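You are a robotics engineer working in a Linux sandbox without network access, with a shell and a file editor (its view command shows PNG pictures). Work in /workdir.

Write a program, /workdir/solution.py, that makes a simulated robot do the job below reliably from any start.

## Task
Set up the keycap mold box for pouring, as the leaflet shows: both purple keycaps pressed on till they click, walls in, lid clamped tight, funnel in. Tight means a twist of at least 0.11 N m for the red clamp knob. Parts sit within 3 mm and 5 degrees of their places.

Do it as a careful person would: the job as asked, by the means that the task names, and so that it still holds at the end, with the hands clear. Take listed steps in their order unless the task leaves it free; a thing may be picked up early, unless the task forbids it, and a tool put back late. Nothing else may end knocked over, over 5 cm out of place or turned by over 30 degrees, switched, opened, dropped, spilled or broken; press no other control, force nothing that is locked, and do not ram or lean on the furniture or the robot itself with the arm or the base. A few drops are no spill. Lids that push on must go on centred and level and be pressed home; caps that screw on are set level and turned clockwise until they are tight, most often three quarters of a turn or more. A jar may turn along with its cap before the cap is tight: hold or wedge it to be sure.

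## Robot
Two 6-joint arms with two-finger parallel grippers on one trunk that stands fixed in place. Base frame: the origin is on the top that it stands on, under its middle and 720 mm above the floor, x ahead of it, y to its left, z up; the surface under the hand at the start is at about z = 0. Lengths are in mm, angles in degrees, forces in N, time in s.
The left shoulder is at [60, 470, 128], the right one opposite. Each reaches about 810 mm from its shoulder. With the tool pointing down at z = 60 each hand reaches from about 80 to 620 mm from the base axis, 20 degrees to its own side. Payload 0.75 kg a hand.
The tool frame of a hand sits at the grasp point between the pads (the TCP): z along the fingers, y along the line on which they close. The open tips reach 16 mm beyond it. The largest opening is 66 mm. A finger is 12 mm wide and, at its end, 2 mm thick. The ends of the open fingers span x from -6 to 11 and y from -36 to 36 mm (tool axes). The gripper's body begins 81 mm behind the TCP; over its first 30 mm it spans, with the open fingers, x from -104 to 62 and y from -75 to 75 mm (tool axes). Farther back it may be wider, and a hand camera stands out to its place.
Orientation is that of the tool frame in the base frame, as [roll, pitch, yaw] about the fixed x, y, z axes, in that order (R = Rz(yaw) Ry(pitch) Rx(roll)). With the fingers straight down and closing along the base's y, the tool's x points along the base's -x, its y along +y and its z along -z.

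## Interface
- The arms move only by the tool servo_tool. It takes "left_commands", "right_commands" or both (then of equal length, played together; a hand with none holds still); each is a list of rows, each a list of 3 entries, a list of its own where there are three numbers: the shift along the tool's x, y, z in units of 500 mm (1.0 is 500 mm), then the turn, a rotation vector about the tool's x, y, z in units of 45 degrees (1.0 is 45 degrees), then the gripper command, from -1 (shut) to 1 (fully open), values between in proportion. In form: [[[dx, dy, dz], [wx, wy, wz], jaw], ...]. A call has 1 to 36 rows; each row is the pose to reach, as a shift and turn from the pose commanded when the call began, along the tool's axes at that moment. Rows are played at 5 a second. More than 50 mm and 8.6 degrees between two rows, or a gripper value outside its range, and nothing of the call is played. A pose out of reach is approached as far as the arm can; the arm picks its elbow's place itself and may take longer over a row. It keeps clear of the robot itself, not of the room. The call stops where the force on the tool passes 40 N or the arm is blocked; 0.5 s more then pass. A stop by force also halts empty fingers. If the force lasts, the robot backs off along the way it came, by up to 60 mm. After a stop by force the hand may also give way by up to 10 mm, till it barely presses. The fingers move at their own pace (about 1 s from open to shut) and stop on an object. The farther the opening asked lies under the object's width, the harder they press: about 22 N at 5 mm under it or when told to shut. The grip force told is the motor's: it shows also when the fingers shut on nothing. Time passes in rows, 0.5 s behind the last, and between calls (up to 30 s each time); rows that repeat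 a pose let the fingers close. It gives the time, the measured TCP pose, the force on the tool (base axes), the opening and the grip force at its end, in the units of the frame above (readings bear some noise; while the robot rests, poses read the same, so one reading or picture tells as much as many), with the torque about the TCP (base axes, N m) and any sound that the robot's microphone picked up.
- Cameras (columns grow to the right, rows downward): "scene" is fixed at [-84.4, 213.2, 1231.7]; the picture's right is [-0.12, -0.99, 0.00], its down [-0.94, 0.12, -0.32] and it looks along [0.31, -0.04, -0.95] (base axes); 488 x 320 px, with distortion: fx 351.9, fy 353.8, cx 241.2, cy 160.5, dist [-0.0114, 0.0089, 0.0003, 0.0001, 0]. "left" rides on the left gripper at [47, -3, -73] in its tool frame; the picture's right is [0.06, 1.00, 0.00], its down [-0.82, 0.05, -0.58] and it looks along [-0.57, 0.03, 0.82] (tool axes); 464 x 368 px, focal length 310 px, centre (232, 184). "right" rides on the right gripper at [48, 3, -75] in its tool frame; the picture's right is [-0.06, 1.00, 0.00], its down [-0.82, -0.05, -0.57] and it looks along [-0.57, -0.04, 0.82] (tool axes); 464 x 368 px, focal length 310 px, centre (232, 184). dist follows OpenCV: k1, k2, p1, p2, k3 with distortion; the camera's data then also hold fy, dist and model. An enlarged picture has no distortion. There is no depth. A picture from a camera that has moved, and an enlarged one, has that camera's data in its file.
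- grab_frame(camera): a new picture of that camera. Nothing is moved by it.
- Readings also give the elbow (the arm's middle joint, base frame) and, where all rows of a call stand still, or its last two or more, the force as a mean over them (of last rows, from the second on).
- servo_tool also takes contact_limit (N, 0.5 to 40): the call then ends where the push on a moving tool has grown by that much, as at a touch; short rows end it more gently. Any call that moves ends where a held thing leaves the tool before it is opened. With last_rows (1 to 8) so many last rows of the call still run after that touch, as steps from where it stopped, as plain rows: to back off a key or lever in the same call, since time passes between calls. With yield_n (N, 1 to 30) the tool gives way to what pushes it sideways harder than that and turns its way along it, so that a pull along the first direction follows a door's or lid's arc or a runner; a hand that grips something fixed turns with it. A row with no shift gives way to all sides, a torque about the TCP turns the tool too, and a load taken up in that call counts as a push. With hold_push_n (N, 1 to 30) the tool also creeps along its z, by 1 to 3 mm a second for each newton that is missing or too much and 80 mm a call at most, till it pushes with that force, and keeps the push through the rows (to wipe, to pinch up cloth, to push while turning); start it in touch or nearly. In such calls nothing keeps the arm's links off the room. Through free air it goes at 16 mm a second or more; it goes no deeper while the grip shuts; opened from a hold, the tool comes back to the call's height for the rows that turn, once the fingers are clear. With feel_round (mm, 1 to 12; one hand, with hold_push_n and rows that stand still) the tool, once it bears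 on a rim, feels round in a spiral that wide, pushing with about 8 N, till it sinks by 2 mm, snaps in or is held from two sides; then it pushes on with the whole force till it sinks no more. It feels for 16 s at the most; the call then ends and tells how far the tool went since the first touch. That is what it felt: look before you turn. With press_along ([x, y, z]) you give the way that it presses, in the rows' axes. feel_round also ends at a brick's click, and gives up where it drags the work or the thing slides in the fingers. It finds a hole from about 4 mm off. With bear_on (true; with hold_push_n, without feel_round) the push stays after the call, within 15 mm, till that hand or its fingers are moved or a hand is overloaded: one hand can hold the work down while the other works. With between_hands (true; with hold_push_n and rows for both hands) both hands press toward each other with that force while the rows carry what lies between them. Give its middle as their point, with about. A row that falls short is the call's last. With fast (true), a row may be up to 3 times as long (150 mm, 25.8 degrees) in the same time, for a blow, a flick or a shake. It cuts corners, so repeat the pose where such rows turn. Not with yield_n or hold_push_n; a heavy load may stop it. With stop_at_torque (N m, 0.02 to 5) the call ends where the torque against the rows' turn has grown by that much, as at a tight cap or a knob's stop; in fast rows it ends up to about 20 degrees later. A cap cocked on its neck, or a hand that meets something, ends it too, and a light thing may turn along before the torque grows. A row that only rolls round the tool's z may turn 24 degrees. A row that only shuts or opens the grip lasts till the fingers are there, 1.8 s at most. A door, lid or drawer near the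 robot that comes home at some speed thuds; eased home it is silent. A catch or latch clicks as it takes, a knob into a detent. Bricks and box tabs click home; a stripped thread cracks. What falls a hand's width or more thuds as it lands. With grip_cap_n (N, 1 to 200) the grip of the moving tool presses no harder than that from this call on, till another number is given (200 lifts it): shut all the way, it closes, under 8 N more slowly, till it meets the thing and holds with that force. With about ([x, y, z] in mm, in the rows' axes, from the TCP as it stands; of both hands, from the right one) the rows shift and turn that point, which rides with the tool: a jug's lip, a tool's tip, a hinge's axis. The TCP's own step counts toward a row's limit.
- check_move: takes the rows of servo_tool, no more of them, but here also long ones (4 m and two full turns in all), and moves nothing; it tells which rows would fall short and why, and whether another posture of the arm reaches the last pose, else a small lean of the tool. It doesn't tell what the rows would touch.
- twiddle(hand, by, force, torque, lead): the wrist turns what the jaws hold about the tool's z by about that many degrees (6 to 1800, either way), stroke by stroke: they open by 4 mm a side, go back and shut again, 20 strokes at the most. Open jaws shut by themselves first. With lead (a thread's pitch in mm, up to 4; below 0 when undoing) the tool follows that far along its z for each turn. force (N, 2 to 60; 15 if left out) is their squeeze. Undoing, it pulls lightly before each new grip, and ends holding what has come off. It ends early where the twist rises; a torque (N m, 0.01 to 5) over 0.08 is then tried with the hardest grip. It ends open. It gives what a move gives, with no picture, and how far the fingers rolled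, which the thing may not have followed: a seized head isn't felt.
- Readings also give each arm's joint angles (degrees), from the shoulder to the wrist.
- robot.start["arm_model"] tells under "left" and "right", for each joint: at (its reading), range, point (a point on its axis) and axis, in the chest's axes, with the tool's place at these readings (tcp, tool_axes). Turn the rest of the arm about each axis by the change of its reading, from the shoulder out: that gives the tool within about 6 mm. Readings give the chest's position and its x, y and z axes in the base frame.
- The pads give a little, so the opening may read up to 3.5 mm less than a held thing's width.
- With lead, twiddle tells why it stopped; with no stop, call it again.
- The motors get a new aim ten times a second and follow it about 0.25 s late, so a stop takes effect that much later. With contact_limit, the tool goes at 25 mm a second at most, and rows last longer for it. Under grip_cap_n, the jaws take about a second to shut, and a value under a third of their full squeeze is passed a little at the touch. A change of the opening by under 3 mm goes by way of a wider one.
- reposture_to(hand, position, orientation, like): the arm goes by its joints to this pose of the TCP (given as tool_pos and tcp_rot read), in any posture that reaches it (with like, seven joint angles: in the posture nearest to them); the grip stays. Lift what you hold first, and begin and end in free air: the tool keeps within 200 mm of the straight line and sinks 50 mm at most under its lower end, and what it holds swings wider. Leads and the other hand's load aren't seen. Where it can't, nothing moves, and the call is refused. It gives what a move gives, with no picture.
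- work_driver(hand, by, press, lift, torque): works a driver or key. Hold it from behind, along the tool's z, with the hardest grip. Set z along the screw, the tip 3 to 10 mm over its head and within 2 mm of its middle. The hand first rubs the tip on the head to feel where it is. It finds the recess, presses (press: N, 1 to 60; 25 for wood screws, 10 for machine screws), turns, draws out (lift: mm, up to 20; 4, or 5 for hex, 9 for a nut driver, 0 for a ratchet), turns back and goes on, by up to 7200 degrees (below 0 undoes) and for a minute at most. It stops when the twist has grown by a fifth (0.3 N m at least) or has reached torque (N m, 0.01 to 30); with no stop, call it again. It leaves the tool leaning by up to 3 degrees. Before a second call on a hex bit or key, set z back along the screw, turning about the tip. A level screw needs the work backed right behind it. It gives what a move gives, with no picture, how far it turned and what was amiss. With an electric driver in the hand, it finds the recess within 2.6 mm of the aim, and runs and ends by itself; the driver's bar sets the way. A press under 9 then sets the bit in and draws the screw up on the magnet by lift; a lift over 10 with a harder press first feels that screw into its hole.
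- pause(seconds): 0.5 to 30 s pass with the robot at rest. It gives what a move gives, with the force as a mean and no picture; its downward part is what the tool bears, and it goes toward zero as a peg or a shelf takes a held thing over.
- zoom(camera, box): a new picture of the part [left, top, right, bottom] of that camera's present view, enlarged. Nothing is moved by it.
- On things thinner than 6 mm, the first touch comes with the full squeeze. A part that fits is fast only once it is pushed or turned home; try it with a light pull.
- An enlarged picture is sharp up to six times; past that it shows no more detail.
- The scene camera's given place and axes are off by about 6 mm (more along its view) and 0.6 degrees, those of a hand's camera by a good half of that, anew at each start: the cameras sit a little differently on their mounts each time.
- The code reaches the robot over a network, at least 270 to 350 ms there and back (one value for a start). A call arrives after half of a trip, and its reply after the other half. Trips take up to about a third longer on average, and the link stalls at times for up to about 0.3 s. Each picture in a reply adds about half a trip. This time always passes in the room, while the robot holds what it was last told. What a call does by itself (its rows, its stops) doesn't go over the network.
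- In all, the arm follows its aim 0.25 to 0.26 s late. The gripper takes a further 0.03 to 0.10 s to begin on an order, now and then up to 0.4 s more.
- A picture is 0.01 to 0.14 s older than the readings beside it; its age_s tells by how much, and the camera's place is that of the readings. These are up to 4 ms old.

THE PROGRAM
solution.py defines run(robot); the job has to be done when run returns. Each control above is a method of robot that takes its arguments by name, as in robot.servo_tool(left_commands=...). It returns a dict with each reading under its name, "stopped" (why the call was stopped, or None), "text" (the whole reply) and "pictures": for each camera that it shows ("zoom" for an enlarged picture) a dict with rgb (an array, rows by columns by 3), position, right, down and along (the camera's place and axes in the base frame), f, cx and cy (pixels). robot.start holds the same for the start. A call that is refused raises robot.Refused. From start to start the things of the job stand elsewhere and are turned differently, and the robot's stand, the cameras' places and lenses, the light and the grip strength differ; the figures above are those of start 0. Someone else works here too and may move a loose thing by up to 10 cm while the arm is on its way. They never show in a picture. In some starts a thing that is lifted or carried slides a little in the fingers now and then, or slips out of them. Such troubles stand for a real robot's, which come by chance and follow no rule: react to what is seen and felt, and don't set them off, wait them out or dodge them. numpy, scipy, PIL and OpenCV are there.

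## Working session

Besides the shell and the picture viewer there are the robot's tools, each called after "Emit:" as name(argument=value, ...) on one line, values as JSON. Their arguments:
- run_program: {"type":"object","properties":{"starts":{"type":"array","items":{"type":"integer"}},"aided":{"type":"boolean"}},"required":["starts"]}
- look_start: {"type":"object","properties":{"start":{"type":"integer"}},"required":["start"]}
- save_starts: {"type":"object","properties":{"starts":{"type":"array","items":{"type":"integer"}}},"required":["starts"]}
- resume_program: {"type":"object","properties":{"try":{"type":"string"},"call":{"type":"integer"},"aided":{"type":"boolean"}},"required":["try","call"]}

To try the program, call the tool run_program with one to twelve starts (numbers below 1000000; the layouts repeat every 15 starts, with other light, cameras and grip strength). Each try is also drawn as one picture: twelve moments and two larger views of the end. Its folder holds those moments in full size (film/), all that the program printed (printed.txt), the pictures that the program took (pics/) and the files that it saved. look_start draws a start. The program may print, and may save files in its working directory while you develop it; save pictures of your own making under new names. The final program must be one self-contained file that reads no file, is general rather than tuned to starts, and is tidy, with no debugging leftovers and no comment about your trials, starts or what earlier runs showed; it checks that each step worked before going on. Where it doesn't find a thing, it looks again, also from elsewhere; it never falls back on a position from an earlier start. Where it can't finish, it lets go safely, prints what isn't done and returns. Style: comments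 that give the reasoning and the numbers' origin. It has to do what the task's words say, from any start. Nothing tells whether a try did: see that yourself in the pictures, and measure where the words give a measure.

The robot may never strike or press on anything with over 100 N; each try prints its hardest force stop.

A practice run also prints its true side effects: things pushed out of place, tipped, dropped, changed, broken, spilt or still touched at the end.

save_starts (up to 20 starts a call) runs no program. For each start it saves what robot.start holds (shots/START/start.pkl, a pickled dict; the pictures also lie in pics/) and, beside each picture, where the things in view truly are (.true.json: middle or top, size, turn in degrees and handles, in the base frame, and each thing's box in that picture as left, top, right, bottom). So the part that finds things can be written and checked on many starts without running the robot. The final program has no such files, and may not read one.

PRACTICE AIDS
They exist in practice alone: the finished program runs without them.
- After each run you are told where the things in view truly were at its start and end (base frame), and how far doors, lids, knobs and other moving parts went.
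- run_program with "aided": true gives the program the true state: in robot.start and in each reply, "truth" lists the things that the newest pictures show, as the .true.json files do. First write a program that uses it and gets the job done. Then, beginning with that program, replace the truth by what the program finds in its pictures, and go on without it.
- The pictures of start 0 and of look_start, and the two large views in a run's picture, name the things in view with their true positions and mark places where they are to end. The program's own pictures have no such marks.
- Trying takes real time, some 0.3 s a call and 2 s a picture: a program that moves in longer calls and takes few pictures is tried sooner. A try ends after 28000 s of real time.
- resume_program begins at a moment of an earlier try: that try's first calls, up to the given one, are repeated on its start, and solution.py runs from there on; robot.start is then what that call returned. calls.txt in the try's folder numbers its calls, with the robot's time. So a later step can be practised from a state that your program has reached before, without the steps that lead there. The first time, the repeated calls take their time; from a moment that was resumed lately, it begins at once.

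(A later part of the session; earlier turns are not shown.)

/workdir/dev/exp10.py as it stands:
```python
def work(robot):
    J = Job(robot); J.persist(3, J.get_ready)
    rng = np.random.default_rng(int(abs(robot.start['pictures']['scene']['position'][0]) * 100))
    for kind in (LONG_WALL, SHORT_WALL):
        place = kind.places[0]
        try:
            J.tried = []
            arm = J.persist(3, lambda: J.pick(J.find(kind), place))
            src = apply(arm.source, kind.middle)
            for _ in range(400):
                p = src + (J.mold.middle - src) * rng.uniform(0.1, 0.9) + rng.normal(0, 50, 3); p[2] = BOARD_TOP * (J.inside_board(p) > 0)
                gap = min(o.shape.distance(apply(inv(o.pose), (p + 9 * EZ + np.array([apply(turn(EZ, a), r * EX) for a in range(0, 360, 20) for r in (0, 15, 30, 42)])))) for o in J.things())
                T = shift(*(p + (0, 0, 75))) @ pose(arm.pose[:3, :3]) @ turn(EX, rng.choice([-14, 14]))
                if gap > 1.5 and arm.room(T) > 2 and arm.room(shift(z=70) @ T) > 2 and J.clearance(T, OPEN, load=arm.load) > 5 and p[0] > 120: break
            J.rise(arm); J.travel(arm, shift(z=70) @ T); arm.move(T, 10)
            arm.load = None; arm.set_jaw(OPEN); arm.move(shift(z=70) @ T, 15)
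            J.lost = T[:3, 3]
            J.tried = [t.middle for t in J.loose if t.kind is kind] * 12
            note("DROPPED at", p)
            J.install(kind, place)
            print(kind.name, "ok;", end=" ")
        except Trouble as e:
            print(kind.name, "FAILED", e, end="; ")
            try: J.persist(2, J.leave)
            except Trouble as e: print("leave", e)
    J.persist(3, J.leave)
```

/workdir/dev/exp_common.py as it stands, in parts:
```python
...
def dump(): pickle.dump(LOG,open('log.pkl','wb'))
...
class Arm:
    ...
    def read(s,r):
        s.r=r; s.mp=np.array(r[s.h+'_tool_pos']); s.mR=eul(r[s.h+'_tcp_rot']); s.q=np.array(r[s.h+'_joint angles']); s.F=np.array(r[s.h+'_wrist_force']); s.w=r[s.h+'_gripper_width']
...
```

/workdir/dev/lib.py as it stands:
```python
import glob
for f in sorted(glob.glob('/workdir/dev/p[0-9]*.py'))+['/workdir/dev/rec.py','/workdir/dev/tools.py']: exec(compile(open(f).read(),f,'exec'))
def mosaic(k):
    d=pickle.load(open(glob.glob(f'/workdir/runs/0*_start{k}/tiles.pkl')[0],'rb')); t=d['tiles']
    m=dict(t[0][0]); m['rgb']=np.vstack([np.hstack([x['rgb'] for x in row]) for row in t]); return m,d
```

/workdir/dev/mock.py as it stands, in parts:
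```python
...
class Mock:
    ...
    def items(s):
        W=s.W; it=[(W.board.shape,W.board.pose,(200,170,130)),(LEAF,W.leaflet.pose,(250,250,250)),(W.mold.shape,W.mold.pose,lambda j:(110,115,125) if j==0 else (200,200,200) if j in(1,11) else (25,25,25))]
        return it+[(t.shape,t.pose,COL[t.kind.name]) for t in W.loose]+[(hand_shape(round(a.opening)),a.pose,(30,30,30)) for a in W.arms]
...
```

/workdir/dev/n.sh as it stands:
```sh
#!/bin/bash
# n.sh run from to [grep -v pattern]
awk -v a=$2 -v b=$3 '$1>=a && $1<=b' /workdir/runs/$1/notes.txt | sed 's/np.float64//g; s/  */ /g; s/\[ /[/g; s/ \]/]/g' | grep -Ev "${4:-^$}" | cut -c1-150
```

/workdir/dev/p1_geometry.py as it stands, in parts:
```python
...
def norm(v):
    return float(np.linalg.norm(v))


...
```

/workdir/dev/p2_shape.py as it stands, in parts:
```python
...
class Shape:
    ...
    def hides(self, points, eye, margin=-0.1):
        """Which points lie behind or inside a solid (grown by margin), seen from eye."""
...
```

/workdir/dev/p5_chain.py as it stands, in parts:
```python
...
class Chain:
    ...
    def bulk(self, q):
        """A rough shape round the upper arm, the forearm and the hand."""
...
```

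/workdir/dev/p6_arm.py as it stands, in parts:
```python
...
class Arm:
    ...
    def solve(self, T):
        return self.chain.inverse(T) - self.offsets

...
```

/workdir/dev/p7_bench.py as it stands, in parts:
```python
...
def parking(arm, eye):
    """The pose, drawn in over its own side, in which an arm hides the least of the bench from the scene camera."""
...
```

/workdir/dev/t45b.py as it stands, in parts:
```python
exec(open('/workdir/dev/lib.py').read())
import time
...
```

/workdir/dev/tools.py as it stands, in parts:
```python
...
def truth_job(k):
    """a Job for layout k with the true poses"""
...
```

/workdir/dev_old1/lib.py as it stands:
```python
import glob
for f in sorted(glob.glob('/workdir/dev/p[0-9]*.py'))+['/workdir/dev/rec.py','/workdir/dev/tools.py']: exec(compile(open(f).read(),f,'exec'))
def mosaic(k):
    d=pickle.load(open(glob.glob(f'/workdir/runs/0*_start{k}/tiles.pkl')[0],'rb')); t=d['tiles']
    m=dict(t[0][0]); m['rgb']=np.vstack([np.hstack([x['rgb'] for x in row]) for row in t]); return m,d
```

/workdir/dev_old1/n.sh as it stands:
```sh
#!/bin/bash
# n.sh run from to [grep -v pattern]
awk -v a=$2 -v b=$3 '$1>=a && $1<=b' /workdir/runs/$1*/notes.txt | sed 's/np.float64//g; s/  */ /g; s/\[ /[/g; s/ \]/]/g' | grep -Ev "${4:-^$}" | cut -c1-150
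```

Emit:
run_program(starts=[2010,2011,2012,2013,2015,2017,2018,2020,2021,2022,2023,2024])

```text
start 2010: the program ran to its end; ended at 1682 s after 943 calls; force stops 0; side effects: none; picture: runs/028_start2010/film.png
truly, at the start (base frame, mm): mold box base middle [189.0, 39.0, 40.0], turned 103.0 degrees; long mold wall middle [328.0, 364.0, 24.0], turned -90.0 degrees; short mold wall middle [328.0, 272.0, 24.0], turned -90.0 degrees; long mold wall middle [273.0, 364.0, 24.0], turned -90.0 degrees; short mold wall middle [273.0, 272.0, 24.0], turned -90.0 degrees; white mold lid middle [309.0, -69.0, 18.0], turned -90.0 degrees; yellow pouring funnel middle [233.0, -150.0, 28.0], turned -22.0 degrees; purple master keycap middle [399.0, 240.0, 8.0], turned -17.0 degrees; red clamp knob middle [357.0, 109.0, 14.0], turned -110.0 degrees; purple master keycap middle [348.0, 203.0, 15.0], turned -97.0 degrees; red clamp knob middle [150.0, 225.0, 11.0], turned 136.0 degrees; folded purple t-shirt middle [321.0, -331.0, 31.0], turned -89.0 degrees; folded purple t-shirt middle [314.0, -326.0, 10.0], turned -91.0 degrees; leaflet middle [534.0, 548.0, 133.0], turned -85.0 degrees; teal t-shirt middle [556.0, -339.0, 28.0]; orange t-shirt middle [308.0, 619.0, 28.0]
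truly, at the end (base frame, mm): mold box base middle [181.0, 47.0, 39.0], turned 92.0 degrees; long mold wall middle [157.0, 46.0, 36.0], turned -88.0 degrees; white mold lid middle [181.0, 46.0, 57.0], turned -88.0 degrees; yellow pouring funnel middle [181.0, 47.0, 69.0], turned -15.0 degrees; red clamp knob middle [177.0, 115.0, 67.0], turned -26.0 degrees; purple master keycap middle [181.0, 32.0, 32.0], turned -178.0 degrees; red clamp knob middle [182.0, -21.0, 66.0], turned 96.0 degrees; orange t-shirt middle [308.0, 619.0, 28.0]; leaflet middle [534.0, 548.0, 133.0], turned -85.0 degrees; folded purple t-shirt middle [321.0, -331.0, 31.0], turned -89.0 degrees; folded purple t-shirt middle [314.0, -326.0, 10.0], turned -91.0 degrees
! the keycap isn't where it was; The mold box is ready for pouring.

start 2011: the program ran to its end; ended at 664 s after 144 calls; force stops 0; side effects: none; picture: runs/028_start2011/film.png
truly, at the start (base frame, mm): mold box base middle [243.0, 150.0, 40.0], turned 82.0 degrees; long mold wall middle [332.0, 374.0, 24.0], turned -90.0 degrees; short mold wall middle [332.0, 282.0, 24.0], turned -90.0 degrees; long mold wall middle [277.0, 374.0, 24.0], turned -90.0 degrees; short mold wall middle [277.0, 282.0, 24.0], turned -90.0 degrees; white mold lid middle [312.0, -58.0, 18.0], turned -90.0 degrees; yellow pouring funnel middle [359.0, 99.0, 28.0], turned -73.0 degrees; purple master keycap middle [360.0, 344.0, 15.0], turned 130.0 degrees; red clamp knob middle [176.0, 26.0, 14.0], turned -153.0 degrees; purple master keycap middle [433.0, 190.0, 8.0], turned -163.0 degrees; red clamp knob middle [340.0, 217.0, 14.0], turned -128.0 degrees; folded purple t-shirt middle [321.0, -331.0, 31.0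], turned -89.0 degrees; folded purple t-shirt middle [314.0, -326.0, 10.0], turned -91.0 degrees; teal t-shirt middle [556.0, -339.0, 28.0]; leaflet middle [523.0, 465.0, 133.0], turned -89.0 degrees; orange t-shirt middle [308.0, 619.0, 28.0]
truly, at the end (base frame, mm): mold box base middle [243.0, 150.0, 40.0], turned 82.0 degrees; long mold wall middle [332.0, 374.0, 24.0], turned -90.0 degrees; short mold wall middle [332.0, 282.0, 24.0], turned -90.0 degrees; long mold wall middle [277.0, 374.0, 24.0], turned -90.0 degrees; short mold wall middle [277.0, 282.0, 24.0], turned -90.0 degrees; white mold lid middle [312.0, -58.0, 18.0], turned -90.0 degrees; yellow pouring funnel middle [359.0, 99.0, 28.0], turned -73.0 degrees; purple master keycap middle [360.0, 344.0, 15.0], turned 130.0 degrees; red clamp knob middle [176.0, 26.0, 14.0], turned -153.0 degrees; purple master keycap middle [245.0, 165.0, 33.0], turned -98.0 degrees; red clamp knob middle [340.0, 217.0, 14.0], turned -128.0 degrees; orange t-shirt middle [308.0, 619.0, 28.0]; folded purple t-shirt middle [321.0, -331.0, 31.0], turned -89.0 degrees; folded purple t-shirt middle [314.0, -326.0, 10.0], turned -91.0 degrees; leaflet middle [523.0, 465.0, 133.0], turned -89.0 degrees
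! no grasp takes the keycap to its place; ! no grasp takes the keycap to its place; ! no grasp takes the keycap to its place; ! no grasp takes the keycap to its place; ! no grasp takes the keycap to its place; ! no grasp takes the keycap to its place; ! no grasp takes the keycap to its place; ! no grasp takes the keycap to its place; Stopped, as no grasp takes the keycap to its place. Not done: keycap in place, long wall in place, long wall in place, short wall in place, short wall in place, lid in place, knob in place, knob in place, knobs tight, funnel in place

start 2012: the program ran to its end; ended at 132 s after 54 calls; force stops 0; side effects: none; picture: runs/028_start2012/film.png
truly, at the start (base frame, mm): mold box base middle [275.0, 140.0, 40.0], turned -90.0 degrees; long mold wall middle [335.0, 370.0, 24.0], turned -90.0 degrees; short mold wall middle [335.0, 278.0, 24.0], turned -90.0 degrees; long mold wall middle [280.0, 370.0, 24.0], turned -90.0 degrees; short mold wall middle [280.0, 278.0, 24.0], turned -90.0 degrees; white mold lid middle [315.0, -63.0, 18.0], turned -90.0 degrees; yellow pouring funnel middle [116.0, 79.0, 14.0], turned -75.0 degrees; purple master keycap middle [120.0, 260.0, 8.0], turned -90.0 degrees; red clamp knob middle [233.0, 256.0, 14.0], turned -43.0 degrees; purple master keycap middle [467.0, 204.0, 8.0], turned -54.0 degrees; red clamp knob middle [400.0, 177.0, 7.0], turned -163.0 degrees; folded purple t-shirt middle [321.0, -331.0, 31.0], turned -89.0 degrees; folded purple t-shirt middle [314.0, -326.0, 10.0], turned -91.0 degrees; teal t-shirt middle [556.0, -339.0, 28.0]; orange t-shirt middle [308.0, 619.0, 28.0]; leaflet middle [525.0, 540.0, 133.0], turned -90.0 degrees
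truly, at the end (base frame, mm): mold box base middle [275.0, 140.0, 40.0], turned -90.0 degrees; long mold wall middle [335.0, 370.0, 24.0], turned -90.0 degrees; short mold wall middle [335.0, 278.0, 24.0], turned -90.0 degrees; long mold wall middle [280.0, 370.0, 24.0], turned -90.0 degrees; short mold wall middle [280.0, 278.0, 24.0], turned -90.0 degrees; white mold lid middle [315.0, -63.0, 18.0], turned -90.0 degrees; yellow pouring funnel middle [116.0, 79.0, 14.0], turned -75.0 degrees; purple master keycap middle [120.0, 260.0, 8.0], turned -90.0 degrees; red clamp knob middle [233.0, 256.0, 14.0], turned -43.0 degrees; purple master keycap middle [467.0, 204.0, 8.0], turned -54.0 degrees; red clamp knob middle [400.0, 177.0, 7.0], turned -163.0 degrees; orange t-shirt middle [308.0, 619.0, 28.0]; leaflet middle [525.0, 540.0, 133.0], turned -90.0 degrees; folded purple t-shirt middle [321.0, -331.0, 31.0], turned -89.0 degrees; folded purple t-shirt middle [314.0, -326.0, 10.0], turned -91.0 degrees
! the right arm's pictures don't agree; ! the right arm's pictures don't agree; ! the right arm's pictures don't agree; Stopped, as the right arm's pictures don't agree. Not done: keycap in place, keycap in place, long wall in place, long wall in place, short wall in place, short wall in place, lid in place, knob in place, knob in place, knobs tight, funnel in place

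start 2013: the program ran to its end; ended at 1464 s after 804 calls; force stops 0; side effects: none; picture: runs/028_start2013/film.png
truly, at the start (base frame, mm): mold box base middle [201.0, -51.0, 38.0], turned 0.0 degrees; long mold wall middle [360.0, 233.0, 24.0], turned -90.0 degrees; short mold wall middle [360.0, 141.0, 24.0], turned -90.0 degrees; long mold wall middle [305.0, 233.0, 24.0], turned -90.0 degrees; short mold wall middle [305.0, 141.0, 24.0], turned -90.0 degrees; white mold lid middle [338.0, -200.0, 18.0], turned -90.0 degrees; yellow pouring funnel middle [148.0, -154.0, 14.0], turned -151.0 degrees; purple master keycap middle [267.0, 339.0, 8.0], turned -65.0 degrees; red clamp knob middle [397.0, -256.0, 14.0], turned 112.0 degrees; purple master keycap middle [159.0, 247.0, 8.0], turned -22.0 degrees; red clamp knob middle [96.0, 25.0, 7.0], turned -104.0 degrees; mold box kit board middle [299.0, 3.0, 11.0], turned -90.0 degrees; folded purple t-shirt middle [320.0, -431.0, 31.0], turned -89.0 degrees; folded purple t-shirt middle [314.0, -426.0, 10.0], turned -91.0 degrees; leaflet middle [528.0, 409.0, 133.0], turned -91.0 degrees; teal t-shirt middle [556.0, -439.0, 28.0]
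truly, at the end (base frame, mm): mold box base middle [207.0, -53.0, 38.0], turned 3.0 degrees; long mold wall middle [207.0, -29.0, 36.0], turned 3.0 degrees; short mold wall middle [251.0, -51.0, 38.0], turned -87.0 degrees; long mold wall middle [209.0, -77.0, 36.0], turned -177.0 degrees; short mold wall middle [164.0, -55.0, 35.0], turned -87.0 degrees; white mold lid middle [208.0, -53.0, 56.0], turned -177.0 degrees; yellow pouring funnel middle [208.0, -53.0, 68.0], turned -102.0 degrees; purple master keycap middle [222.0, -52.0, 32.0], turned 3.0 degrees; red clamp knob middle [275.0, -50.0, 68.0], turned -134.0 degrees; purple master keycap middle [193.0, -54.0, 31.0], turned 3.0 degrees; red clamp knob middle [139.0, -56.0, 65.0], turned 3.0 degrees; orange t-shirt middle [308.0, 518.0, 28.0]; folded purple t-shirt middle [320.0, -431.0, 31.0], turned -89.0 degrees; folded purple t-shirt middle [314.0, -426.0, 10.0], turned -91.0 degrees
! the keycap isn't where it was; The mold box is ready for pouring.

start 2015: the program ran to its end; ended at 1327 s after 733 calls; force stops 0; side effects: none; picture: runs/028_start2015/film.png
truly, at the start (base frame, mm): mold box base middle [142.0, 171.0, 37.0], turned -98.0 degrees; long mold wall middle [335.0, 370.0, 24.0], turned -90.0 degrees; short mold wall middle [335.0, 278.0, 24.0], turned -90.0 degrees; long mold wall middle [280.0, 370.0, 24.0], turned -90.0 degrees; short mold wall middle [280.0, 278.0, 24.0], turned -90.0 degrees; white mold lid middle [315.0, -62.0, 18.0], turned -90.0 degrees; yellow pouring funnel middle [263.0, 152.0, 28.0], turned -152.0 degrees; purple master keycap middle [178.0, 450.0, 11.0], turned 83.0 degrees; red clamp knob middle [248.0, 262.0, 14.0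], turned -68.0 degrees; purple master keycap middle [183.0, 504.0, 8.0], turned 135.0 degrees; red clamp knob middle [396.0, 162.0, 9.0], turned 47.0 degrees; folded purple t-shirt middle [321.0, -331.0, 31.0], turned -89.0 degrees; folded purple t-shirt middle [314.0, -326.0, 10.0], turned -91.0 degrees; teal t-shirt middle [556.0, -339.0, 28.0]; orange t-shirt middle [308.0, 619.0, 28.0]; leaflet middle [540.0, 496.0, 133.0], turned -87.0 degrees
truly, at the end (base frame, mm): mold box base middle [133.0, 171.0, 37.0], turned -98.0 degrees; long mold wall middle [109.0, 174.0, 33.0], turned 82.0 degrees; white mold lid middle [131.0, 170.0, 55.0], turned -98.0 degrees; yellow pouring funnel middle [130.0, 170.0, 67.0], turned -114.0 degrees; red clamp knob middle [140.0, 238.0, 65.0], turned 26.0 degrees; red clamp knob middle [121.0, 104.0, 64.0], turned 89.0 degrees; orange t-shirt middle [308.0, 618.0, 28.0]; folded purple t-shirt middle [321.0, -331.0, 31.0], turned -89.0 degrees; folded purple t-shirt middle [314.0, -326.0, 10.0], turned -91.0 degrees; leaflet middle [540.0, 496.0, 133.0], turned -87.0 degrees
The mold box is ready for pouring.

start 2017: the program ran to its end; ended at 1389 s after 782 calls; force stops 0; side effects: none; picture: runs/028_start2017/film.png
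truly, at the start (base frame, mm): mold box base middle [224.0, 79.0, 39.0], turned 14.0 degrees; long mold wall middle [329.0, 345.0, 24.0], turned -87.0 degrees; short mold wall middle [333.0, 254.0, 24.0], turned -87.0 degrees; long mold wall middle [274.0, 343.0, 24.0], turned -87.0 degrees; short mold wall middle [278.0, 251.0, 24.0], turned -87.0 degrees; white mold lid middle [328.0, -88.0, 18.0], turned -87.0 degrees; yellow pouring funnel middle [209.0, -113.0, 21.0], turned -179.0 degrees; purple master keycap middle [275.0, 412.0, 15.0], turned 20.0 degrees; red clamp knob middle [235.0, 216.0, 14.0], turned -177.0 degrees; purple master keycap middle [300.0, 457.0, 8.0], turned -30.0 degrees; red clamp knob middle [363.0, 54.0, 14.0], turned -26.0 degrees; folded purple t-shirt middle [321.0, -331.0, 31.0], turned -89.0 degrees; leaflet middle [553.0, 437.0, 133.0], turned -84.0 degrees; folded purple t-shirt middle [314.0, -326.0, 10.0], turned -91.0 degrees; teal t-shirt middle [556.0, -339.0, 28.0]; orange t-shirt middle [308.0, 619.0, 28.0]
truly, at the end (base frame, mm): mold box base middle [223.0, 77.0, 39.0], turned 11.0 degrees; long mold wall middle [219.0, 101.0, 37.0], turned 11.0 degrees; short mold wall middle [266.0, 85.0, 38.0], turned -79.0 degrees; white mold lid middle [222.0, 78.0, 57.0], turned 11.0 degrees; yellow pouring funnel middle [223.0, 78.0, 69.0], turned 175.0 degrees; red clamp knob middle [290.0, 89.0, 68.0], turned 52.0 degrees; red clamp knob middle [156.0, 64.0, 66.0], turned 6.0 degrees; orange t-shirt middle [308.0, 619.0, 28.0]; folded purple t-shirt middle [321.0, -331.0, 31.0], turned -89.0 degrees; folded purple t-shirt middle [314.0, -326.0, 10.0], turned -91.0 degrees
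The mold box is ready for pouring.

start 2018: the program ran to its end; ended at 1396 s after 716 calls; force stops 0; side effects: none; picture: runs/028_start2018/film.png
truly, at the start (base frame, mm): mold box base middle [160.0, 141.0, 38.0], turned 170.0 degrees; long mold wall middle [335.0, 370.0, 24.0], turned -90.0 degrees; short mold wall middle [335.0, 278.0, 24.0], turned -90.0 degrees; long mold wall middle [280.0, 370.0, 24.0], turned -90.0 degrees; short mold wall middle [280.0, 278.0, 24.0], turned -90.0 degrees; white mold lid middle [315.0, -63.0, 18.0], turned -90.0 degrees; yellow pouring funnel middle [378.0, 145.0, 28.0], turned 22.0 degrees; purple master keycap middle [232.0, 264.0, 15.0], turned -76.0 degrees; red clamp knob middle [169.0, -24.0, 14.0], turned 85.0 degrees; purple master keycap middle [175.0, 423.0, 15.0], turned 80.0 degrees; red clamp knob middle [206.0, -183.0, 7.0], turned -28.0 degrees; mold box kit board middle [275.0, 140.0, 11.0], turned -90.0 degrees; folded purple t-shirt middle [320.0, -331.0, 31.0], turned -89.0 degrees; folded purple t-shirt middle [314.0, -326.0, 10.0], turned -91.0 degrees; leaflet middle [528.0, 533.0, 133.0], turned -91.0 degrees; orange t-shirt middle [308.0, 618.0, 28.0]
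truly, at the end (base frame, mm): mold box base middle [159.0, 149.0, 38.0], turned 148.0 degrees; white mold lid middle [157.0, 149.0, 56.0], turned -32.0 degrees; yellow pouring funnel middle [156.0, 149.0, 68.0], turned 62.0 degrees; red clamp knob middle [100.0, 185.0, 62.0], turned 68.0 degrees; red clamp knob middle [216.0, 114.0, 69.0], turned -166.0 degrees; orange t-shirt middle [308.0, 618.0, 28.0]; leaflet middle [528.0, 533.0, 133.0], turned -91.0 degrees; folded purple t-shirt middle [320.0, -331.0, 31.0], turned -89.0 degrees; folded purple t-shirt middle [314.0, -326.0, 10.0], turned -91.0 degrees
The mold box is ready for pouring.

start 2020: the program ran to its end; ended at 1575 s after 888 calls; force stops 0; side effects: none; picture: runs/028_start2020/film.png
truly, at the start (base frame, mm): mold box base middle [159.0, 1.0, 38.0], turned -5.0 degrees; long mold wall middle [335.0, 370.0, 24.0], turned -90.0 degrees; short mold wall middle [335.0, 278.0, 24.0], turned -90.0 degrees; long mold wall middle [280.0, 370.0, 24.0], turned -90.0 degrees; short mold wall middle [280.0, 278.0, 24.0], turned -90.0 degrees; white mold lid middle [315.0, -63.0, 18.0], turned -90.0 degrees; yellow pouring funnel middle [382.0, 160.0, 28.0], turned -169.0 degrees; purple master keycap middle [180.0, 174.0, 15.0], turned 155.0 degrees; red clamp knob middle [127.0, -127.0, 7.0], turned -75.0 degrees; purple master keycap middle [67.0, 277.0, 8.0], turned 180.0 degrees; red clamp knob middle [242.0, -179.0, 7.0], turned 166.0 degrees; leaflet middle [559.0, 438.0, 133.0], turned -84.0 degrees; mold box kit board middle [275.0, 140.0, 11.0], turned -90.0 degrees; orange t-shirt middle [308.0, 618.0, 28.0]; folded purple t-shirt middle [320.0, -331.0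, 31.0], turned -89.0 degrees; folded purple t-shirt middle [314.0, -326.0, 10.0], turned -91.0 degrees
truly, at the end (base frame, mm): mold box base middle [180.0, 6.0, 38.0], turned -1.0 degrees; long mold wall middle [181.0, 30.0, 36.0], turned 178.0 degrees; white mold lid middle [180.0, 7.0, 56.0], turned 179.0 degrees; yellow pouring funnel middle [179.0, 7.0, 68.0], turned 148.0 degrees; purple master keycap middle [196.0, 6.0, 32.0], turned 179.0 degrees; red clamp knob middle [248.0, 5.0, 68.0], turned 126.0 degrees; red clamp knob middle [112.0, 8.0, 65.0], turned 161.0 degrees; orange t-shirt middle [308.0, 618.0, 28.0]; leaflet middle [559.0, 438.0, 133.0], turned -84.0 degrees; folded purple t-shirt middle [320.0, -331.0, 31.0], turned -89.0 degrees; folded purple t-shirt middle [314.0, -326.0, 10.0], turned -91.0 degrees
! the right arm was stopped on its way (stopped in row 4 (right hand): the held thing left t; The mold box is ready for pouring.

start 2021: the program ran to its end; ended at 1456 s after 843 calls; force stops 0; side effects: none; picture: runs/028_start2021/film.png
truly, at the start (base frame, mm): mold box base middle [139.0, 234.0, 37.0], turned -104.0 degrees; long mold wall middle [353.0, 236.0, 24.0], turned -91.0 degrees; short mold wall middle [351.0, 144.0, 24.0], turned -91.0 degrees; long mold wall middle [298.0, 237.0, 24.0], turned -91.0 degrees; short mold wall middle [296.0, 145.0, 24.0], turned -91.0 degrees; white mold lid middle [326.0, -196.0, 18.0], turned -91.0 degrees; yellow pouring funnel middle [154.0, -190.0, 21.0], turned -96.0 degrees; purple master keycap middle [341.0, 344.0, 8.0], turned 152.0 degrees; red clamp knob middle [222.0, 93.0, 14.0], turned 141.0 degrees; purple master keycap middle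 [219.0, -11.0, 15.0], turned 4.0 degrees; red clamp knob middle [358.0, 64.0, 14.0], turned 99.0 degrees; mold box kit board middle [289.0, 7.0, 11.0], turned -91.0 degrees; leaflet middle [525.0, 440.0, 133.0], turned -90.0 degrees; orange t-shirt middle [308.0, 518.0, 28.0]
truly, at the end (base frame, mm): mold box base middle [138.0, 230.0, 37.0], turned -106.0 degrees; long mold wall middle [160.0, 223.0, 35.0], turned -106.0 degrees; long mold wall middle [114.0, 237.0, 34.0], turned -106.0 degrees; white mold lid middle [136.0, 229.0, 54.0], turned -106.0 degrees; yellow pouring funnel middle [136.0, 228.0, 66.0], turned -136.0 degrees; red clamp knob middle [156.0, 295.0, 67.0], turned -57.0 degrees; red clamp knob middle [118.0, 164.0, 62.0], turned 141.0 degrees; orange t-shirt middle [308.0, 518.0, 28.0]; folded purple t-shirt middle [320.0, -431.0, 31.0], turned -89.0 degrees; folded purple t-shirt middle [314.0, -426.0, 10.0], turned -91.0 degrees
! the right arm was stopped on its way (stopped in row 5 (right hand): the held thing left t; The mold box is ready for pouring.

start 2022: the program ran to its end; ended at 1782 s after 992 calls; force stops 0; side effects: none; picture: runs/028_start2022/film.png
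truly, at the start (base frame, mm): mold box base middle [194.0, 27.0, 39.0], turned -15.0 degrees; long mold wall middle [343.0, 273.0, 24.0], turned -92.0 degrees; short mold wall middle [339.0, 181.0, 24.0], turned -92.0 degrees; long mold wall middle [288.0, 275.0, 24.0], turned -92.0 degrees; short mold wall middle [284.0, 183.0, 24.0], turned -92.0 degrees; white mold lid middle [305.0, -159.0, 18.0], turned -92.0 degrees; yellow pouring funnel middle [127.0, -108.0, 14.0], turned 28.0 degrees; purple master keycap middle [355.0, 127.0, 15.0], turned 65.0 degrees; red clamp knob middle [379.0, 49.0, 14.0], turned 11.0 degrees; purple master keycap middle [310.0, -30.0, 15.0], turned 45.0 degrees; red clamp knob middle [214.0, -78.0, 14.0], turned -101.0 degrees; mold box kit board middle [273.0, 45.0, 11.0], turned -92.0 degrees; leaflet middle [541.0, 407.0, 133.0], turned -88.0 degrees; orange t-shirt middle [308.0, 518.0, 28.0]; folded purple t-shirt middle [320.0, -431.0, 31.0], turned -89.0 degrees; folded purple t-shirt middle [314.0, -426.0, 10.0], turned -91.0 degrees
truly, at the end (base frame, mm): mold box base middle [199.0, 26.0, 39.0], turned -22.0 degrees; white mold lid middle [198.0, 27.0, 57.0], turned -22.0 degrees; yellow pouring funnel middle [198.0, 27.0, 69.0], turned 8.0 degrees; red clamp knob middle [261.0, 1.0, 68.0], turned -134.0 degrees; purple master keycap middle [185.0, 31.0, 31.0], turned 68.0 degrees; red clamp knob middle [135.0, 51.0, 65.0], turned -76.0 degrees; orange t-shirt middle [308.0, 518.0, 28.0]; folded purple t-shirt middle [320.0, -431.0, 31.0], turned -89.0 degrees; folded purple t-shirt middle [314.0, -426.0, 10.0], turned -91.0 degrees; leaflet middle [541.0, 407.0, 133.0], turned -88.0 degrees
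! the keycap isn't where it was; The mold box is ready for pouring.

start 2023: the program ran to its end; ended at 1497 s after 820 calls; force stops 0; side effects: none; picture: runs/028_start2023/film.png
truly, at the start (base frame, mm): mold box base middle [148.0, 136.0, 37.0], turned -85.0 degrees; long mold wall middle [335.0, 370.0, 24.0], turned -90.0 degrees; short mold wall middle [335.0, 278.0, 24.0], turned -90.0 degrees; long mold wall middle [280.0, 370.0, 24.0], turned -90.0 degrees; short mold wall middle [280.0, 278.0, 24.0], turned -90.0 degrees; white mold lid middle [315.0, -63.0, 18.0], turned -90.0 degrees; yellow pouring funnel middle [130.0, -7.0, 21.0], turned 4.0 degrees; purple master keycap middle [366.0, 479.0, 8.0], turned 112.0 degrees; red clamp knob middle [367.0, 200.0, 14.0], turned 127.0 degrees; purple master keycap middle [189.0, 426.0, 15.0], turned 163.0 degrees; red clamp knob middle [226.0, -95.0, 14.0], turned -149.0 degrees; folded purple t-shirt middle [321.0, -331.0, 31.0], turned -89.0 degrees; folded purple t-shirt middle [314.0, -326.0, 10.0], turned -91.0 degrees; teal t-shirt middle [556.0, -339.0, 28.0]; leaflet middle [526.0, 558.0, 133.0], turned -88.0 degrees; orange t-shirt middle [308.0, 619.0, 28.0]
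truly, at the end (base frame, mm): mold box base middle [141.0, 129.0, 37.0], turned -89.0 degrees; long mold wall middle [165.0, 129.0, 37.0], turned -89.0 degrees; white mold lid middle [138.0, 129.0, 55.0], turned -89.0 degrees; yellow pouring funnel middle [137.0, 129.0, 67.0], turned -105.0 degrees; red clamp knob middle [137.0, 197.0, 65.0], turned -146.0 degrees; red clamp knob middle [139.0, 61.0, 65.0], turned 176.0 degrees; orange t-shirt middle [308.0, 619.0, 28.0]; leaflet middle [526.0, 558.0, 133.0], turned -88.0 degrees; folded purple t-shirt middle [321.0, -331.0, 31.0], turned -89.0 degrees; folded purple t-shirt middle [314.0, -326.0, 10.0], turned -91.0 degrees
! the short wall isn't where it was; The mold box is ready for pouring.

start 2024: the program ran to its end; ended at 1520 s after 844 calls; force stops 0; side effects: none; picture: runs/028_start2024/film.png
truly, at the start (base frame, mm): mold box base middle [230.0, 199.0, 40.0], turned -90.0 degrees; long mold wall middle [289.0, 429.0, 24.0], turned -90.0 degrees; short mold wall middle [290.0, 337.0, 24.0], turned -90.0 degrees; long mold wall middle [234.0, 429.0, 24.0], turned -90.0 degrees; short mold wall middle [235.0, 337.0, 24.0], turned -90.0 degrees; white mold lid middle [271.0, -4.0, 18.0], turned -90.0 degrees; yellow pouring funnel middle [131.0, 210.0, 28.0], turned 74.0 degrees; purple master keycap middle [417.0, 223.0, 8.0], turned 178.0 degrees; red clamp knob middle [67.0, 104.0, 7.0], turned -48.0 degrees; purple master keycap middle [201.0, 504.0, 12.0], turned 19.0 degrees; red clamp knob middle [340.0, -25.0, 14.0], turned -13.0 degrees; teal t-shirt middle [506.0, -289.0, 28.0]; folded purple t-shirt middle [271.0, -281.0, 31.0], turned -89.0 degrees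; folded purple t-shirt middle [264.0, -276.0, 10.0], turned -91.0 degrees; mold box kit board middle [230.0, 199.0, 11.0], turned -90.0 degrees; leaflet middle [477.0, 592.0, 133.0], turned -88.0 degrees
truly, at the end (base frame, mm): mold box base middle [233.0, 198.0, 40.0], turned -89.0 degrees; long mold wall middle [209.0, 197.0, 38.0], turned -89.0 degrees; white mold lid middle [233.0, 198.0, 58.0], turned -89.0 degrees; yellow pouring funnel middle [232.0, 197.0, 70.0], turned 87.0 degrees; red clamp knob middle [232.0, 266.0, 67.0], turned 98.0 degrees; purple master keycap middle [234.0, 183.0, 33.0], turned -89.0 degrees; red clamp knob middle [235.0, 130.0, 68.0], turned 72.0 degrees; orange t-shirt middle [258.0, 669.0, 28.0]; leaflet middle [477.0, 592.0, 133.0], turned -88.0 degrees
! the long wall doesn't lie as it seemed; The mold box is ready for pouring.
```

```bash
cd /workdir; dev/n.sh 028_start2012 0 60; echo; dev/n.sh 028_start2011 0 45 "view|gauge"; dev/n.sh 028_start2011 84 118 "short 0|down"
```

```text
1 mount left 1.0 [1.35 -2.3 2.29 -0.36 -0.04 -0.19]
2 mount right 0.97 [7.37 2.96 -2.87 -0.01 -0.21 0.41]
14 survey [0.33, 0.69, 0.32] [('short wall', (0.5), 15), ('lid', 0.68, 6), ('knob', (0.67), 4)]
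14 v000 scene
17 view right True 0.32 1745 [101.99 126.22 -6.47 0.22 2.21 26.07]
17 v001 gauge
19 view right True 0.32 1603 [13.41 126.5 2.04 -3.18 -0.68 -82.74]
19 v002 gauge
19 TROUBLE the right arm's pictures don't agree
20 mount left 1.0 [1.38 -2.09 2.31 -0.23 -0.05 -0.15]
21 mount right 0.83 [7.09 3.21 -3.2 0.09 -0.02 0.51]
32 survey [0.31, 0.69, 0.31] [('short wall', (0.51), 15), ('lid', 0.68, 6), ('knob', (0.28), 0), ('knob', (0.63), 6)]
32 v003 scene
34 view right True 0.31 1864 [124.81 136.52 1.2 7.38 4.43 6.89]
34 v004 gauge
36 view right True 0.36 1771 [9.74 136.63 -2.84 -4.67 -3.22 -87.24]
36 v005 gauge
36 TROUBLE the right arm's pictures don't agree
38 mount left 1.0 [1.38 -2.08 2.3 -0.23 -0.05 -0.14]
39 mount right 1.0 [7.34 2.57 -2.91 -0.14 -0.19 0.29]
49 survey [0.31, 0.7, 0.31] [('short wall', (0.5), 15), ('lid', 0.64, 6), ('knob', (0.28), 0), ('knob', (0.65), 1)]
49 v006 scene
51 view right True 0.31 1834 [105.4 110.95 -2.25 -2.17 0.6 18.84]
51 v007 gauge
53 view right True 0.36 1757 [9.94 116.61 7.46 -6.3 -4.87 -87.54]
53 v008 gauge
53 TROUBLE the right arm's pictures don't agree

1 mount left 1.0 [-1.64 -1.83 -1.38 -0.22 -0.01 -0.01]
2 mount right 0.98 [-1.3 -0.54 2.61 0.36 -0.07 0.24]
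14 survey [0.84, 0.65, 0.82] [('keycap', (0.58), 21), ('keycap', (0.56), 1), ('long wall', (0.82), 5), ('long wall', (0.8), 3), ('short wall', (0.66),
14 v000 scene
30 calibrated right [1.32 1.17 0.72 0.57 0.65 1.59 0.57 0.51] [array([0., 0., 0., 0., 0., 0.]), array([-0.06, 0.05, 0.08, 0.17, -0.97, 3.38])] [(array
86 located 0.86 1136 [0.69 -0.02 -0.12 -0.3 -0.34 0.05] free 0.86 
86 v026 located 0.86
86 in place 0.98 345 [0.11 0.47 -3.61 0.62 -0.5 0.13]
86 v027 after
86 ===== keycap
88 v028 keycap [(0.72)]
88 free 0.95 337 [0.23 0.57 2.02 0.82 1.24 -0.48] tilt 0.66 z 5.58
88 level 7.0 0.9 [0.63 0.78 3.37 1.45 1.43 -0.41] z 6.94
88 leaning 0.89 [0.62 0.73 3.49 0.19 1.25 -0.22] tilt 1.27
88 free 0.94 336 [-3.72 1.82 1.68 -0.28 -0.92 -0.08] tilt 0.9 z 5.2
88 level 7.0 0.9 [-3.34 2.21 3.41 0.56 -0.59 -0.35] z 6.94
88 leaning 0.89 [-3.34 2.18 3.57 -0.73 -0.79 -0.09] tilt 1.31
88 earlier 0.9 0.01 new 0.9 0.01
88 TROUBLE no grasp takes the keycap to its place
90 v029 keycap [(0.76)]
90 free 0.95 345 [-0. 0.02 -1.99 0.25 -0.97 0.57] tilt 2.67 z -0.44
90 level 7.0 0.91 [0.21 -0.4 5.31 -0.8 1.48 0.55] z 6.86
90 leaning 0.92 [0.32 -0.44 5.82 -1.8 -1.75 0.49] tilt 3.4
90 free 0.95 345 [-0.04 0.67 -5.81 0.83 -2.22 -0.5] tilt 2.37 z 1.13
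90 level 7.0 0.92 [0.12 0.31 -0.07 0. -0.01 -0.55] z 6.86
90 leaning 0.9 [0.23 0.25 0.39 -0.9 -3. -0.54] tilt 3.14
90 earlier 0.92 0.01 new 0.91 0.01
92 v030 keycap [(0.47)]
93 v031 keycap [(0.59)]
93 free 0.73 301 [-0.18 0.16 0.25 0.23 0.1 0.09] tilt 1.12 z 5.19
93 level 7.0 0.66 [-1.16 1.06 1.78 0.08 -0.98 0.54] z 6.73
93 leaning 0.66 [-1.54 1.41 2.13 1.54 0.1 0.71] tilt 1.86
93 free 0.73 301 [-0.07 -0.69 -1.6 0.24 1.08 0.75] tilt 1.1 z 5.27
93 level 7.0 0.66 [-0.99 0.15 -0.14 0.06 0.04 1.18] z 6.73
93 leaning 0.66 [-1.37 0.49 0.21 1.5 1.1 1.36] tilt 1.85
93 earlier 0.66 0.06 new 0.66 0.06
95 v032 keycap [(0.72)]
95 free 0.93 298 [0.58 0.58 -0.66 -0.23 -2.54 -0.75] tilt 2.98 z 7.99
95 level 7.0 0.92 [1.51 1.47 -1.66 1.02 -5.22 -1.17] z 6.99
95 leaning 0.93 [0.88 0.87 -1.07 -0.17 -2.95 -0.83] tilt 2.58
95 free 0.93 300 [-0.5 -1.55 0.33 -1.18 1.65 -0.35] tilt 2.02 z 7.06
95 level 7.0 0.92 [-0.23 -1.34 0.26 -0.06 -0.01 -0.49] z 6.99
95 leaning 0.92 [-0.69 -1.78 0.62 -1.21 1.96 -0.26] tilt 2.3
95 earlier 0.92 0.01 new 0.92 0.01
95 TROUBLE no grasp takes the keycap to its place
98 v033 keycap [(0.78)]
98 free 0.96 345 [0.05 0.04 -2.54 0.22 -1.22 0.69] tilt 2.85 z -1.14
98 level 7.0 0.85 [0.08 -0.32 5.49 -1.02 1.35 0.48] z 6.89
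98 leaning 0.78 [0.01 -0.44 6.02 -1.64 -0.39 0.54] tilt 1.85
98 free 0.95 345 [0.87 1.43 -5.47 0.99 -2.09 -0.64] tilt 2.3 z 1.52
98 level 7.0 0.84 [0.93 1.14 -0.1 0. -0.02 -0.45] z 6.89
98 leaning 0.78 [0.85 1.03 0.34 -0.66 -1.59 -0.73] tilt 1.71
98 earlier 0.84 0.01 new 0.85 0.01
100 v034 keycap [(0.48)]
101 v035 keycap [(0.6)]
101 free 0.74 302 [-0.17 0.15 0.23 0.21 0.07 0.09] tilt 1.04 z 4.93
101 level 7.0 0.66 [-1.31 1.17 2. 0.15 -0.94 0.58] z 6.7
101 leaning 0.68 [-1.69 1.51 2.35 1.75 0.13 0.81] tilt 1.98
101 free 0.73 302 [0.44 -0.62 -1.8 0.28 1.08 0.85] tilt 1.11 z 5.08
101 level 7.0 0.66 [-0.59 0.3 -0.19 0.06 0.03 1.28] z 6.69
101 leaning 0.67 [-0.97 0.65 0.17 1.63 1.06 1.53] tilt 1.94
101 earlier 0.66 0.06 new 0.66 0.06
103 v036 keycap [(0.73)]
103 free 0.92 300 [-0.6 -0.63 0.9 -0.13 0.52 -0.] tilt 1.97 z 6.48
103 level 7.0 0.91 [-0.69 -0.8 1.4 0.75 -1.23 -0.09] z 6.97
103 leaning 0.92 [-1.18 -1.23 1.79 -0.14 0.92 0.16] tilt 2.34
103 free 0.92 300 [-0.08 -1.38 -0.03 -0.88 1.76 -0.29] tilt 1.96 z 6.67
103 level 7.0 0.91 [-0.05 -1.43 0.28 -0.06 -0.01 -0.44] z 6.97
103 leaning 0.92 [-0.54 -1.86 0.67 -0.95 2.14 -0.18] tilt 2.34
103 earlier 0.91 0.01 new 0.91 0.01
103 TROUBLE no grasp takes the keycap to its place
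106 v037 keycap [(0.77)]
106 free 0.96 345 [0.1 0.14 -3.11 0.83 -2.11 0.43] tilt 2.99 z -1.28
106 level 7.0 0.89 [0.08 -0.23 5.07 0.98 0.86 0.53] z 6.91
106 leaning 0.9 [-0.07 -0.28 5.76 0.2 -0.76 -0.09] tilt 1.81
106 free 0.96 345 [0.54 1.31 -4.38 -0.65 -1.5 -1.02] tilt 1.63 z 2.6
106 level 7.0 0.87 [0.7 1.2 -0.08 -0. -0.02 -0.04] z 6.9
106 leaning 0.88 [0.74 1.2 0.28 -1.24 -1.81 -0.08] tilt 2.18
106 earlier 0.87 0.01 new 0.89 0.01
108 v038 keycap [(0.48)]
109 v039 keycap [(0.58)]
109 free 0.73 302 [-0.09 0.08 0.13 0.09 0.02 0.01] tilt 1.01 z 4.94
109 level 7.0 0.67 [-1.24 1.09 1.88 -0. -0.96 0.5] z 6.69
109 leaning 0.65 [-1.62 1.45 2.24 1.58 0.06 0.7] tilt 1.94
109 free 0.73 302 [0.42 -0.56 -1.86 0.24 1.01 0.25] tilt 1.03 z 5.05
109 level 7.0 0.67 [-0.64 0.38 -0.22 0.07 0.02 0.7] z 6.69
109 leaning 0.65 [-1.03 0.73 0.14 1.67 1.08 0.92] tilt 1.98
109 earlier 0.67 0.06 new 0.67 0.06
111 v040 keycap [(0.75)]
111 free 0.94 299 [0.62 0.59 -0.71 -0.04 -2.43 -0.75] tilt 2.81 z 8.33
111 level 7.0 0.93 [1.72 1.7 -2.05 1.25 -4.92 -1.2] z 7.0
111 leaning 0.94 [1.14 1.13 -1.51 -0.15 -2.8 -0.93] tilt 2.55
111 free 0.94 300 [-0.52 -1.77 0.75 -1.31 1.84 -0.06] tilt 2.24 z 7.44
111 level 7.0 0.93 [-0.03 -1.29 0.31 -0.07 -0.01 -0.27] z 7.0
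111 leaning 0.94 [-0.51 -1.75 0.71 -1.39 1.91 -0.09] tilt 2.34
111 earlier 0.93 0.01 new 0.93 0.01
111 TROUBLE no grasp takes the keycap to its place
114 v041 keycap [(0.78)]
114 free 0.96 345 [0.06 0.15 -2.56 0.16 -0.77 0.34] tilt 2.37 z -0.96
114 level 7.0 0.89 [0.23 -0.37 5.27 -0.68 1.43 0.56] z 6.87
114 leaning 0.77 [0.12 -0.64 5.74 -2.49 -0.74 0.2] tilt 2.84
114 free 0.96 345 [0.64 1.02 -4.95 0.61 -1.47 -1.44] tilt 1.58 z 2.05
114 level 7.0 0.88 [0.86 0.69 -0.13 0. -0.02 -0.98] z 6.87
114 leaning 0.79 [0.8 0.46 0.19 -1.88 -1.54 -1.23] tilt 2.43
114 earlier 0.88 0.01 new 0.89 0.01
116 v042 keycap [(0.48)]
117 v043 keycap [(0.54)]
117 free 0.72 301 [-0.11 0.09 0.13 0.17 0.14 0.02] tilt 1.06 z 4.83
117 level 7.0 0.66 [-1.34 1.16 1.97 -0.03 -0.86 0.54] z 6.68
117 leaning 0.66 [-1.75 1.53 2.35 1.61 0.26 0.76] tilt 2.05
117 free 0.71 301 [0.25 -0.52 -1.92 0.36 1.04 0.64] tilt 1.08 z 4.95
117 level 7.0 0.66 [-0.9 0.47 -0.2 0.07 0.03 1.13] z 6.67
117 leaning 0.65 [-1.31 0.84 0.18 1.7 1.12 1.35] tilt 2.03
117 earlier 0.66 0.06 new 0.66 0.06
```

```bash
cd /workdir; ls runs/028_start2012 | head -20; cp runs/028_start2012/v000.jpg pics/a.jpg; python3 -c "
import cv2; a=cv2.imread('pics/a.jpg'); print(a.shape); cv2.imwrite('pics/a.png',cv2.resize(a,None,fx=.7,fy=.7,interpolation=cv2.INTER_AREA))"
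```

```text
calls.txt
film
film.png
log.pkl
notes.txt
pics
printed.txt
solution.py
state1.pkl
state2.pkl
state3.pkl
v000.jpg
v000.pkl
v001.jpg
v001.pkl
v002.jpg
v002.pkl
v003.jpg
v003.pkl
v004.jpg
(1368, 1562, 3)
```

View /workdir/pics/a.png

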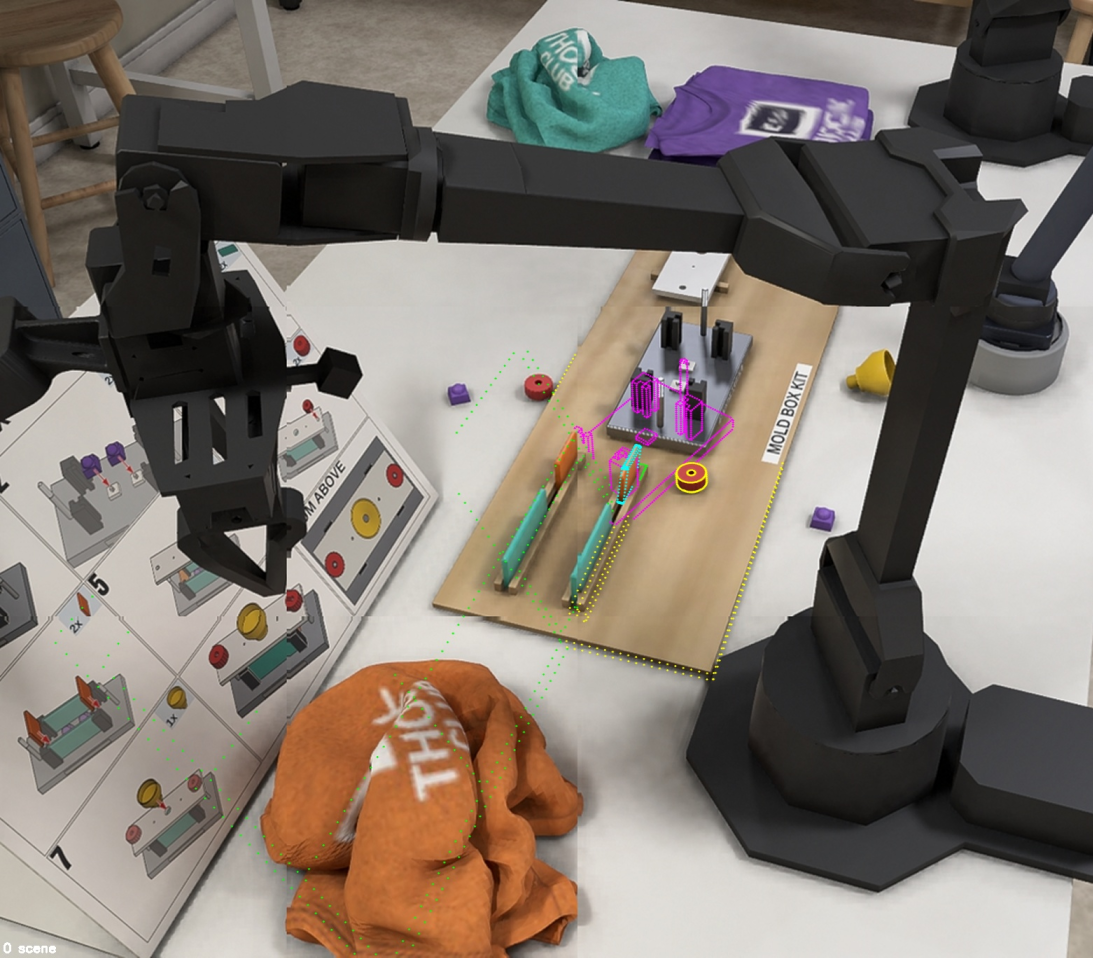

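```bash
cd /workdir/dev; cat > t48.py <<'E'
exec(open('/workdir/dev/lib.py').read())
J=truth_job(2)
bench = np.array(list(itertools.product(range(60, 521, 20), range(-330, 431, 20), [10])))
seen={}
for f in sorted(glob.glob('/workdir/runs/02[1-8]*/v000.pkl')):
    d=pickle.load(open(f,'rb')); k=int(f.split('start')[1].split('/')[0]); 
    if d['text']=='scene': seen[k]=np.array(d['pic']['position']),[l for l in open(f.replace('v000.pkl','notes.txt')) if 'survey' in l][0].split('[')[1]
for f in glob.glob('/workdir/shots/*/start.pkl'):
    k=int(f.split('/')[3])
    if k not in seen: seen[k]=np.array(pickle.load(open(f,'rb'))['pictures']['scene']['position']),''
pickle.dump(seen,open('eyes.pkl','wb'))
for k,(eye,s) in sorted(seen.items()):
    h=[round(a.chain.bulk(a.solve(parking(a,eye))).hides(bench,eye).mean(),2) for a in J.arms]
    if sum(h)>0.0 or norm(eye-(-84,213,1231))>300: print(k,k%15,eye.round(),*h,s)
print(len(seen))
E
python3 t48.py
```

```text
2 2 [-425. -552.  781.] 0.0 0.0 
4 4 [-147. -536.  988.] 0.0 0.0 
5 5 [-301. -442.  998.] 0.0 0.0 0.87, 0.71, 0.78] 
8 8 [-588. -979.  757.] 0.0 0.14 0.87, 0.73, 0.71] 
9 9 [-168. -468. 1063.] 0.0 0.0 
11 11 [-201. -434. 1050.] 0.0 0.0 
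14 14 [-318. -722.  749.] 0.0 0.11 
103 13 [ -66.  808. 1021.] 0.15 0.0 0.9, 0.68, 0.86] 
109 4 [-441. -608.  704.] 0.0 0.01 0.91, 0.7, 0.78] 
110 5 [-112. -174. 1193.] 0.0 0.0 0.91, 0.66, 0.84] 
113 8 [-390. -549.  858.] 0.0 0.0 0.83, 0.66, 0.69] 
121 1 [-132. -174. 1161.] 0.0 0.0 0.88, 0.69, 0.72] 
1012 7 [-165. -249.  867.] 0.0 0.0 0.89, 0.71, 0.76] 
2012 2 [  34. 1015.  761.] 0.73 0.0 0.33, 0.69, 0.32] 
2024 14 [-232. -686.  854.] 0.0 0.1 0.87, 0.73, 0.74] 
56
```

Emit:
save_starts(starts=[3000,3001,3002,3003,3004,3005,3006,3007,3008,3009,3010,3011,3012,3013,3014,3015,3016,3017,3018,3019])

```text
shots/3000: start.pkl, pics/000_scene.true.json, pics/000_right.true.json, pics/000_left.true.json
shots/3001: start.pkl, pics/000_scene.true.json, pics/000_right.true.json, pics/000_left.true.json
shots/3002: start.pkl, pics/000_scene.true.json, pics/000_right.true.json, pics/000_left.true.json
shots/3003: start.pkl, pics/000_scene.true.json, pics/000_right.true.json, pics/000_left.true.json
shots/3004: start.pkl, pics/000_scene.true.json, pics/000_right.true.json, pics/000_left.true.json
shots/3005: start.pkl, pics/000_scene.true.json, pics/000_right.true.json, pics/000_left.true.json
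shots/3006: start.pkl, pics/000_scene.true.json, pics/000_right.true.json, pics/000_left.true.json
shots/3007: start.pkl, pics/000_scene.true.json, pics/000_right.true.json, pics/000_left.true.json
shots/3008: start.pkl, pics/000_scene.true.json, pics/000_right.true.json, pics/000_left.true.json
shots/3009: start.pkl, pics/000_scene.true.json, pics/000_right.true.json, pics/000_left.true.json
shots/3010: start.pkl, pics/000_scene.true.json, pics/000_right.true.json, pics/000_left.true.json
shots/3011: start.pkl, pics/000_scene.true.json, pics/000_right.true.json, pics/000_left.true.json
shots/3012: start.pkl, pics/000_scene.true.json, pics/000_right.true.json, pics/000_left.true.json
shots/3013: start.pkl, pics/000_scene.true.json, pics/000_right.true.json, pics/000_left.true.json
shots/3014: start.pkl, pics/000_scene.true.json, pics/000_right.true.json, pics/000_left.true.json
shots/3015: start.pkl, pics/000_scene.true.json, pics/000_right.true.json, pics/000_left.true.json
shots/3016: start.pkl, pics/000_scene.true.json, pics/000_right.true.json, pics/000_left.true.json
shots/3017: start.pkl, pics/000_scene.true.json, pics/000_right.true.json, pics/000_left.true.json
shots/3018: start.pkl, pics/000_scene.true.json, pics/000_right.true.json, pics/000_left.true.json
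shots/3019: start.pkl, pics/000_scene.true.json, pics/000_right.true.json, pics/000_left.true.json
```

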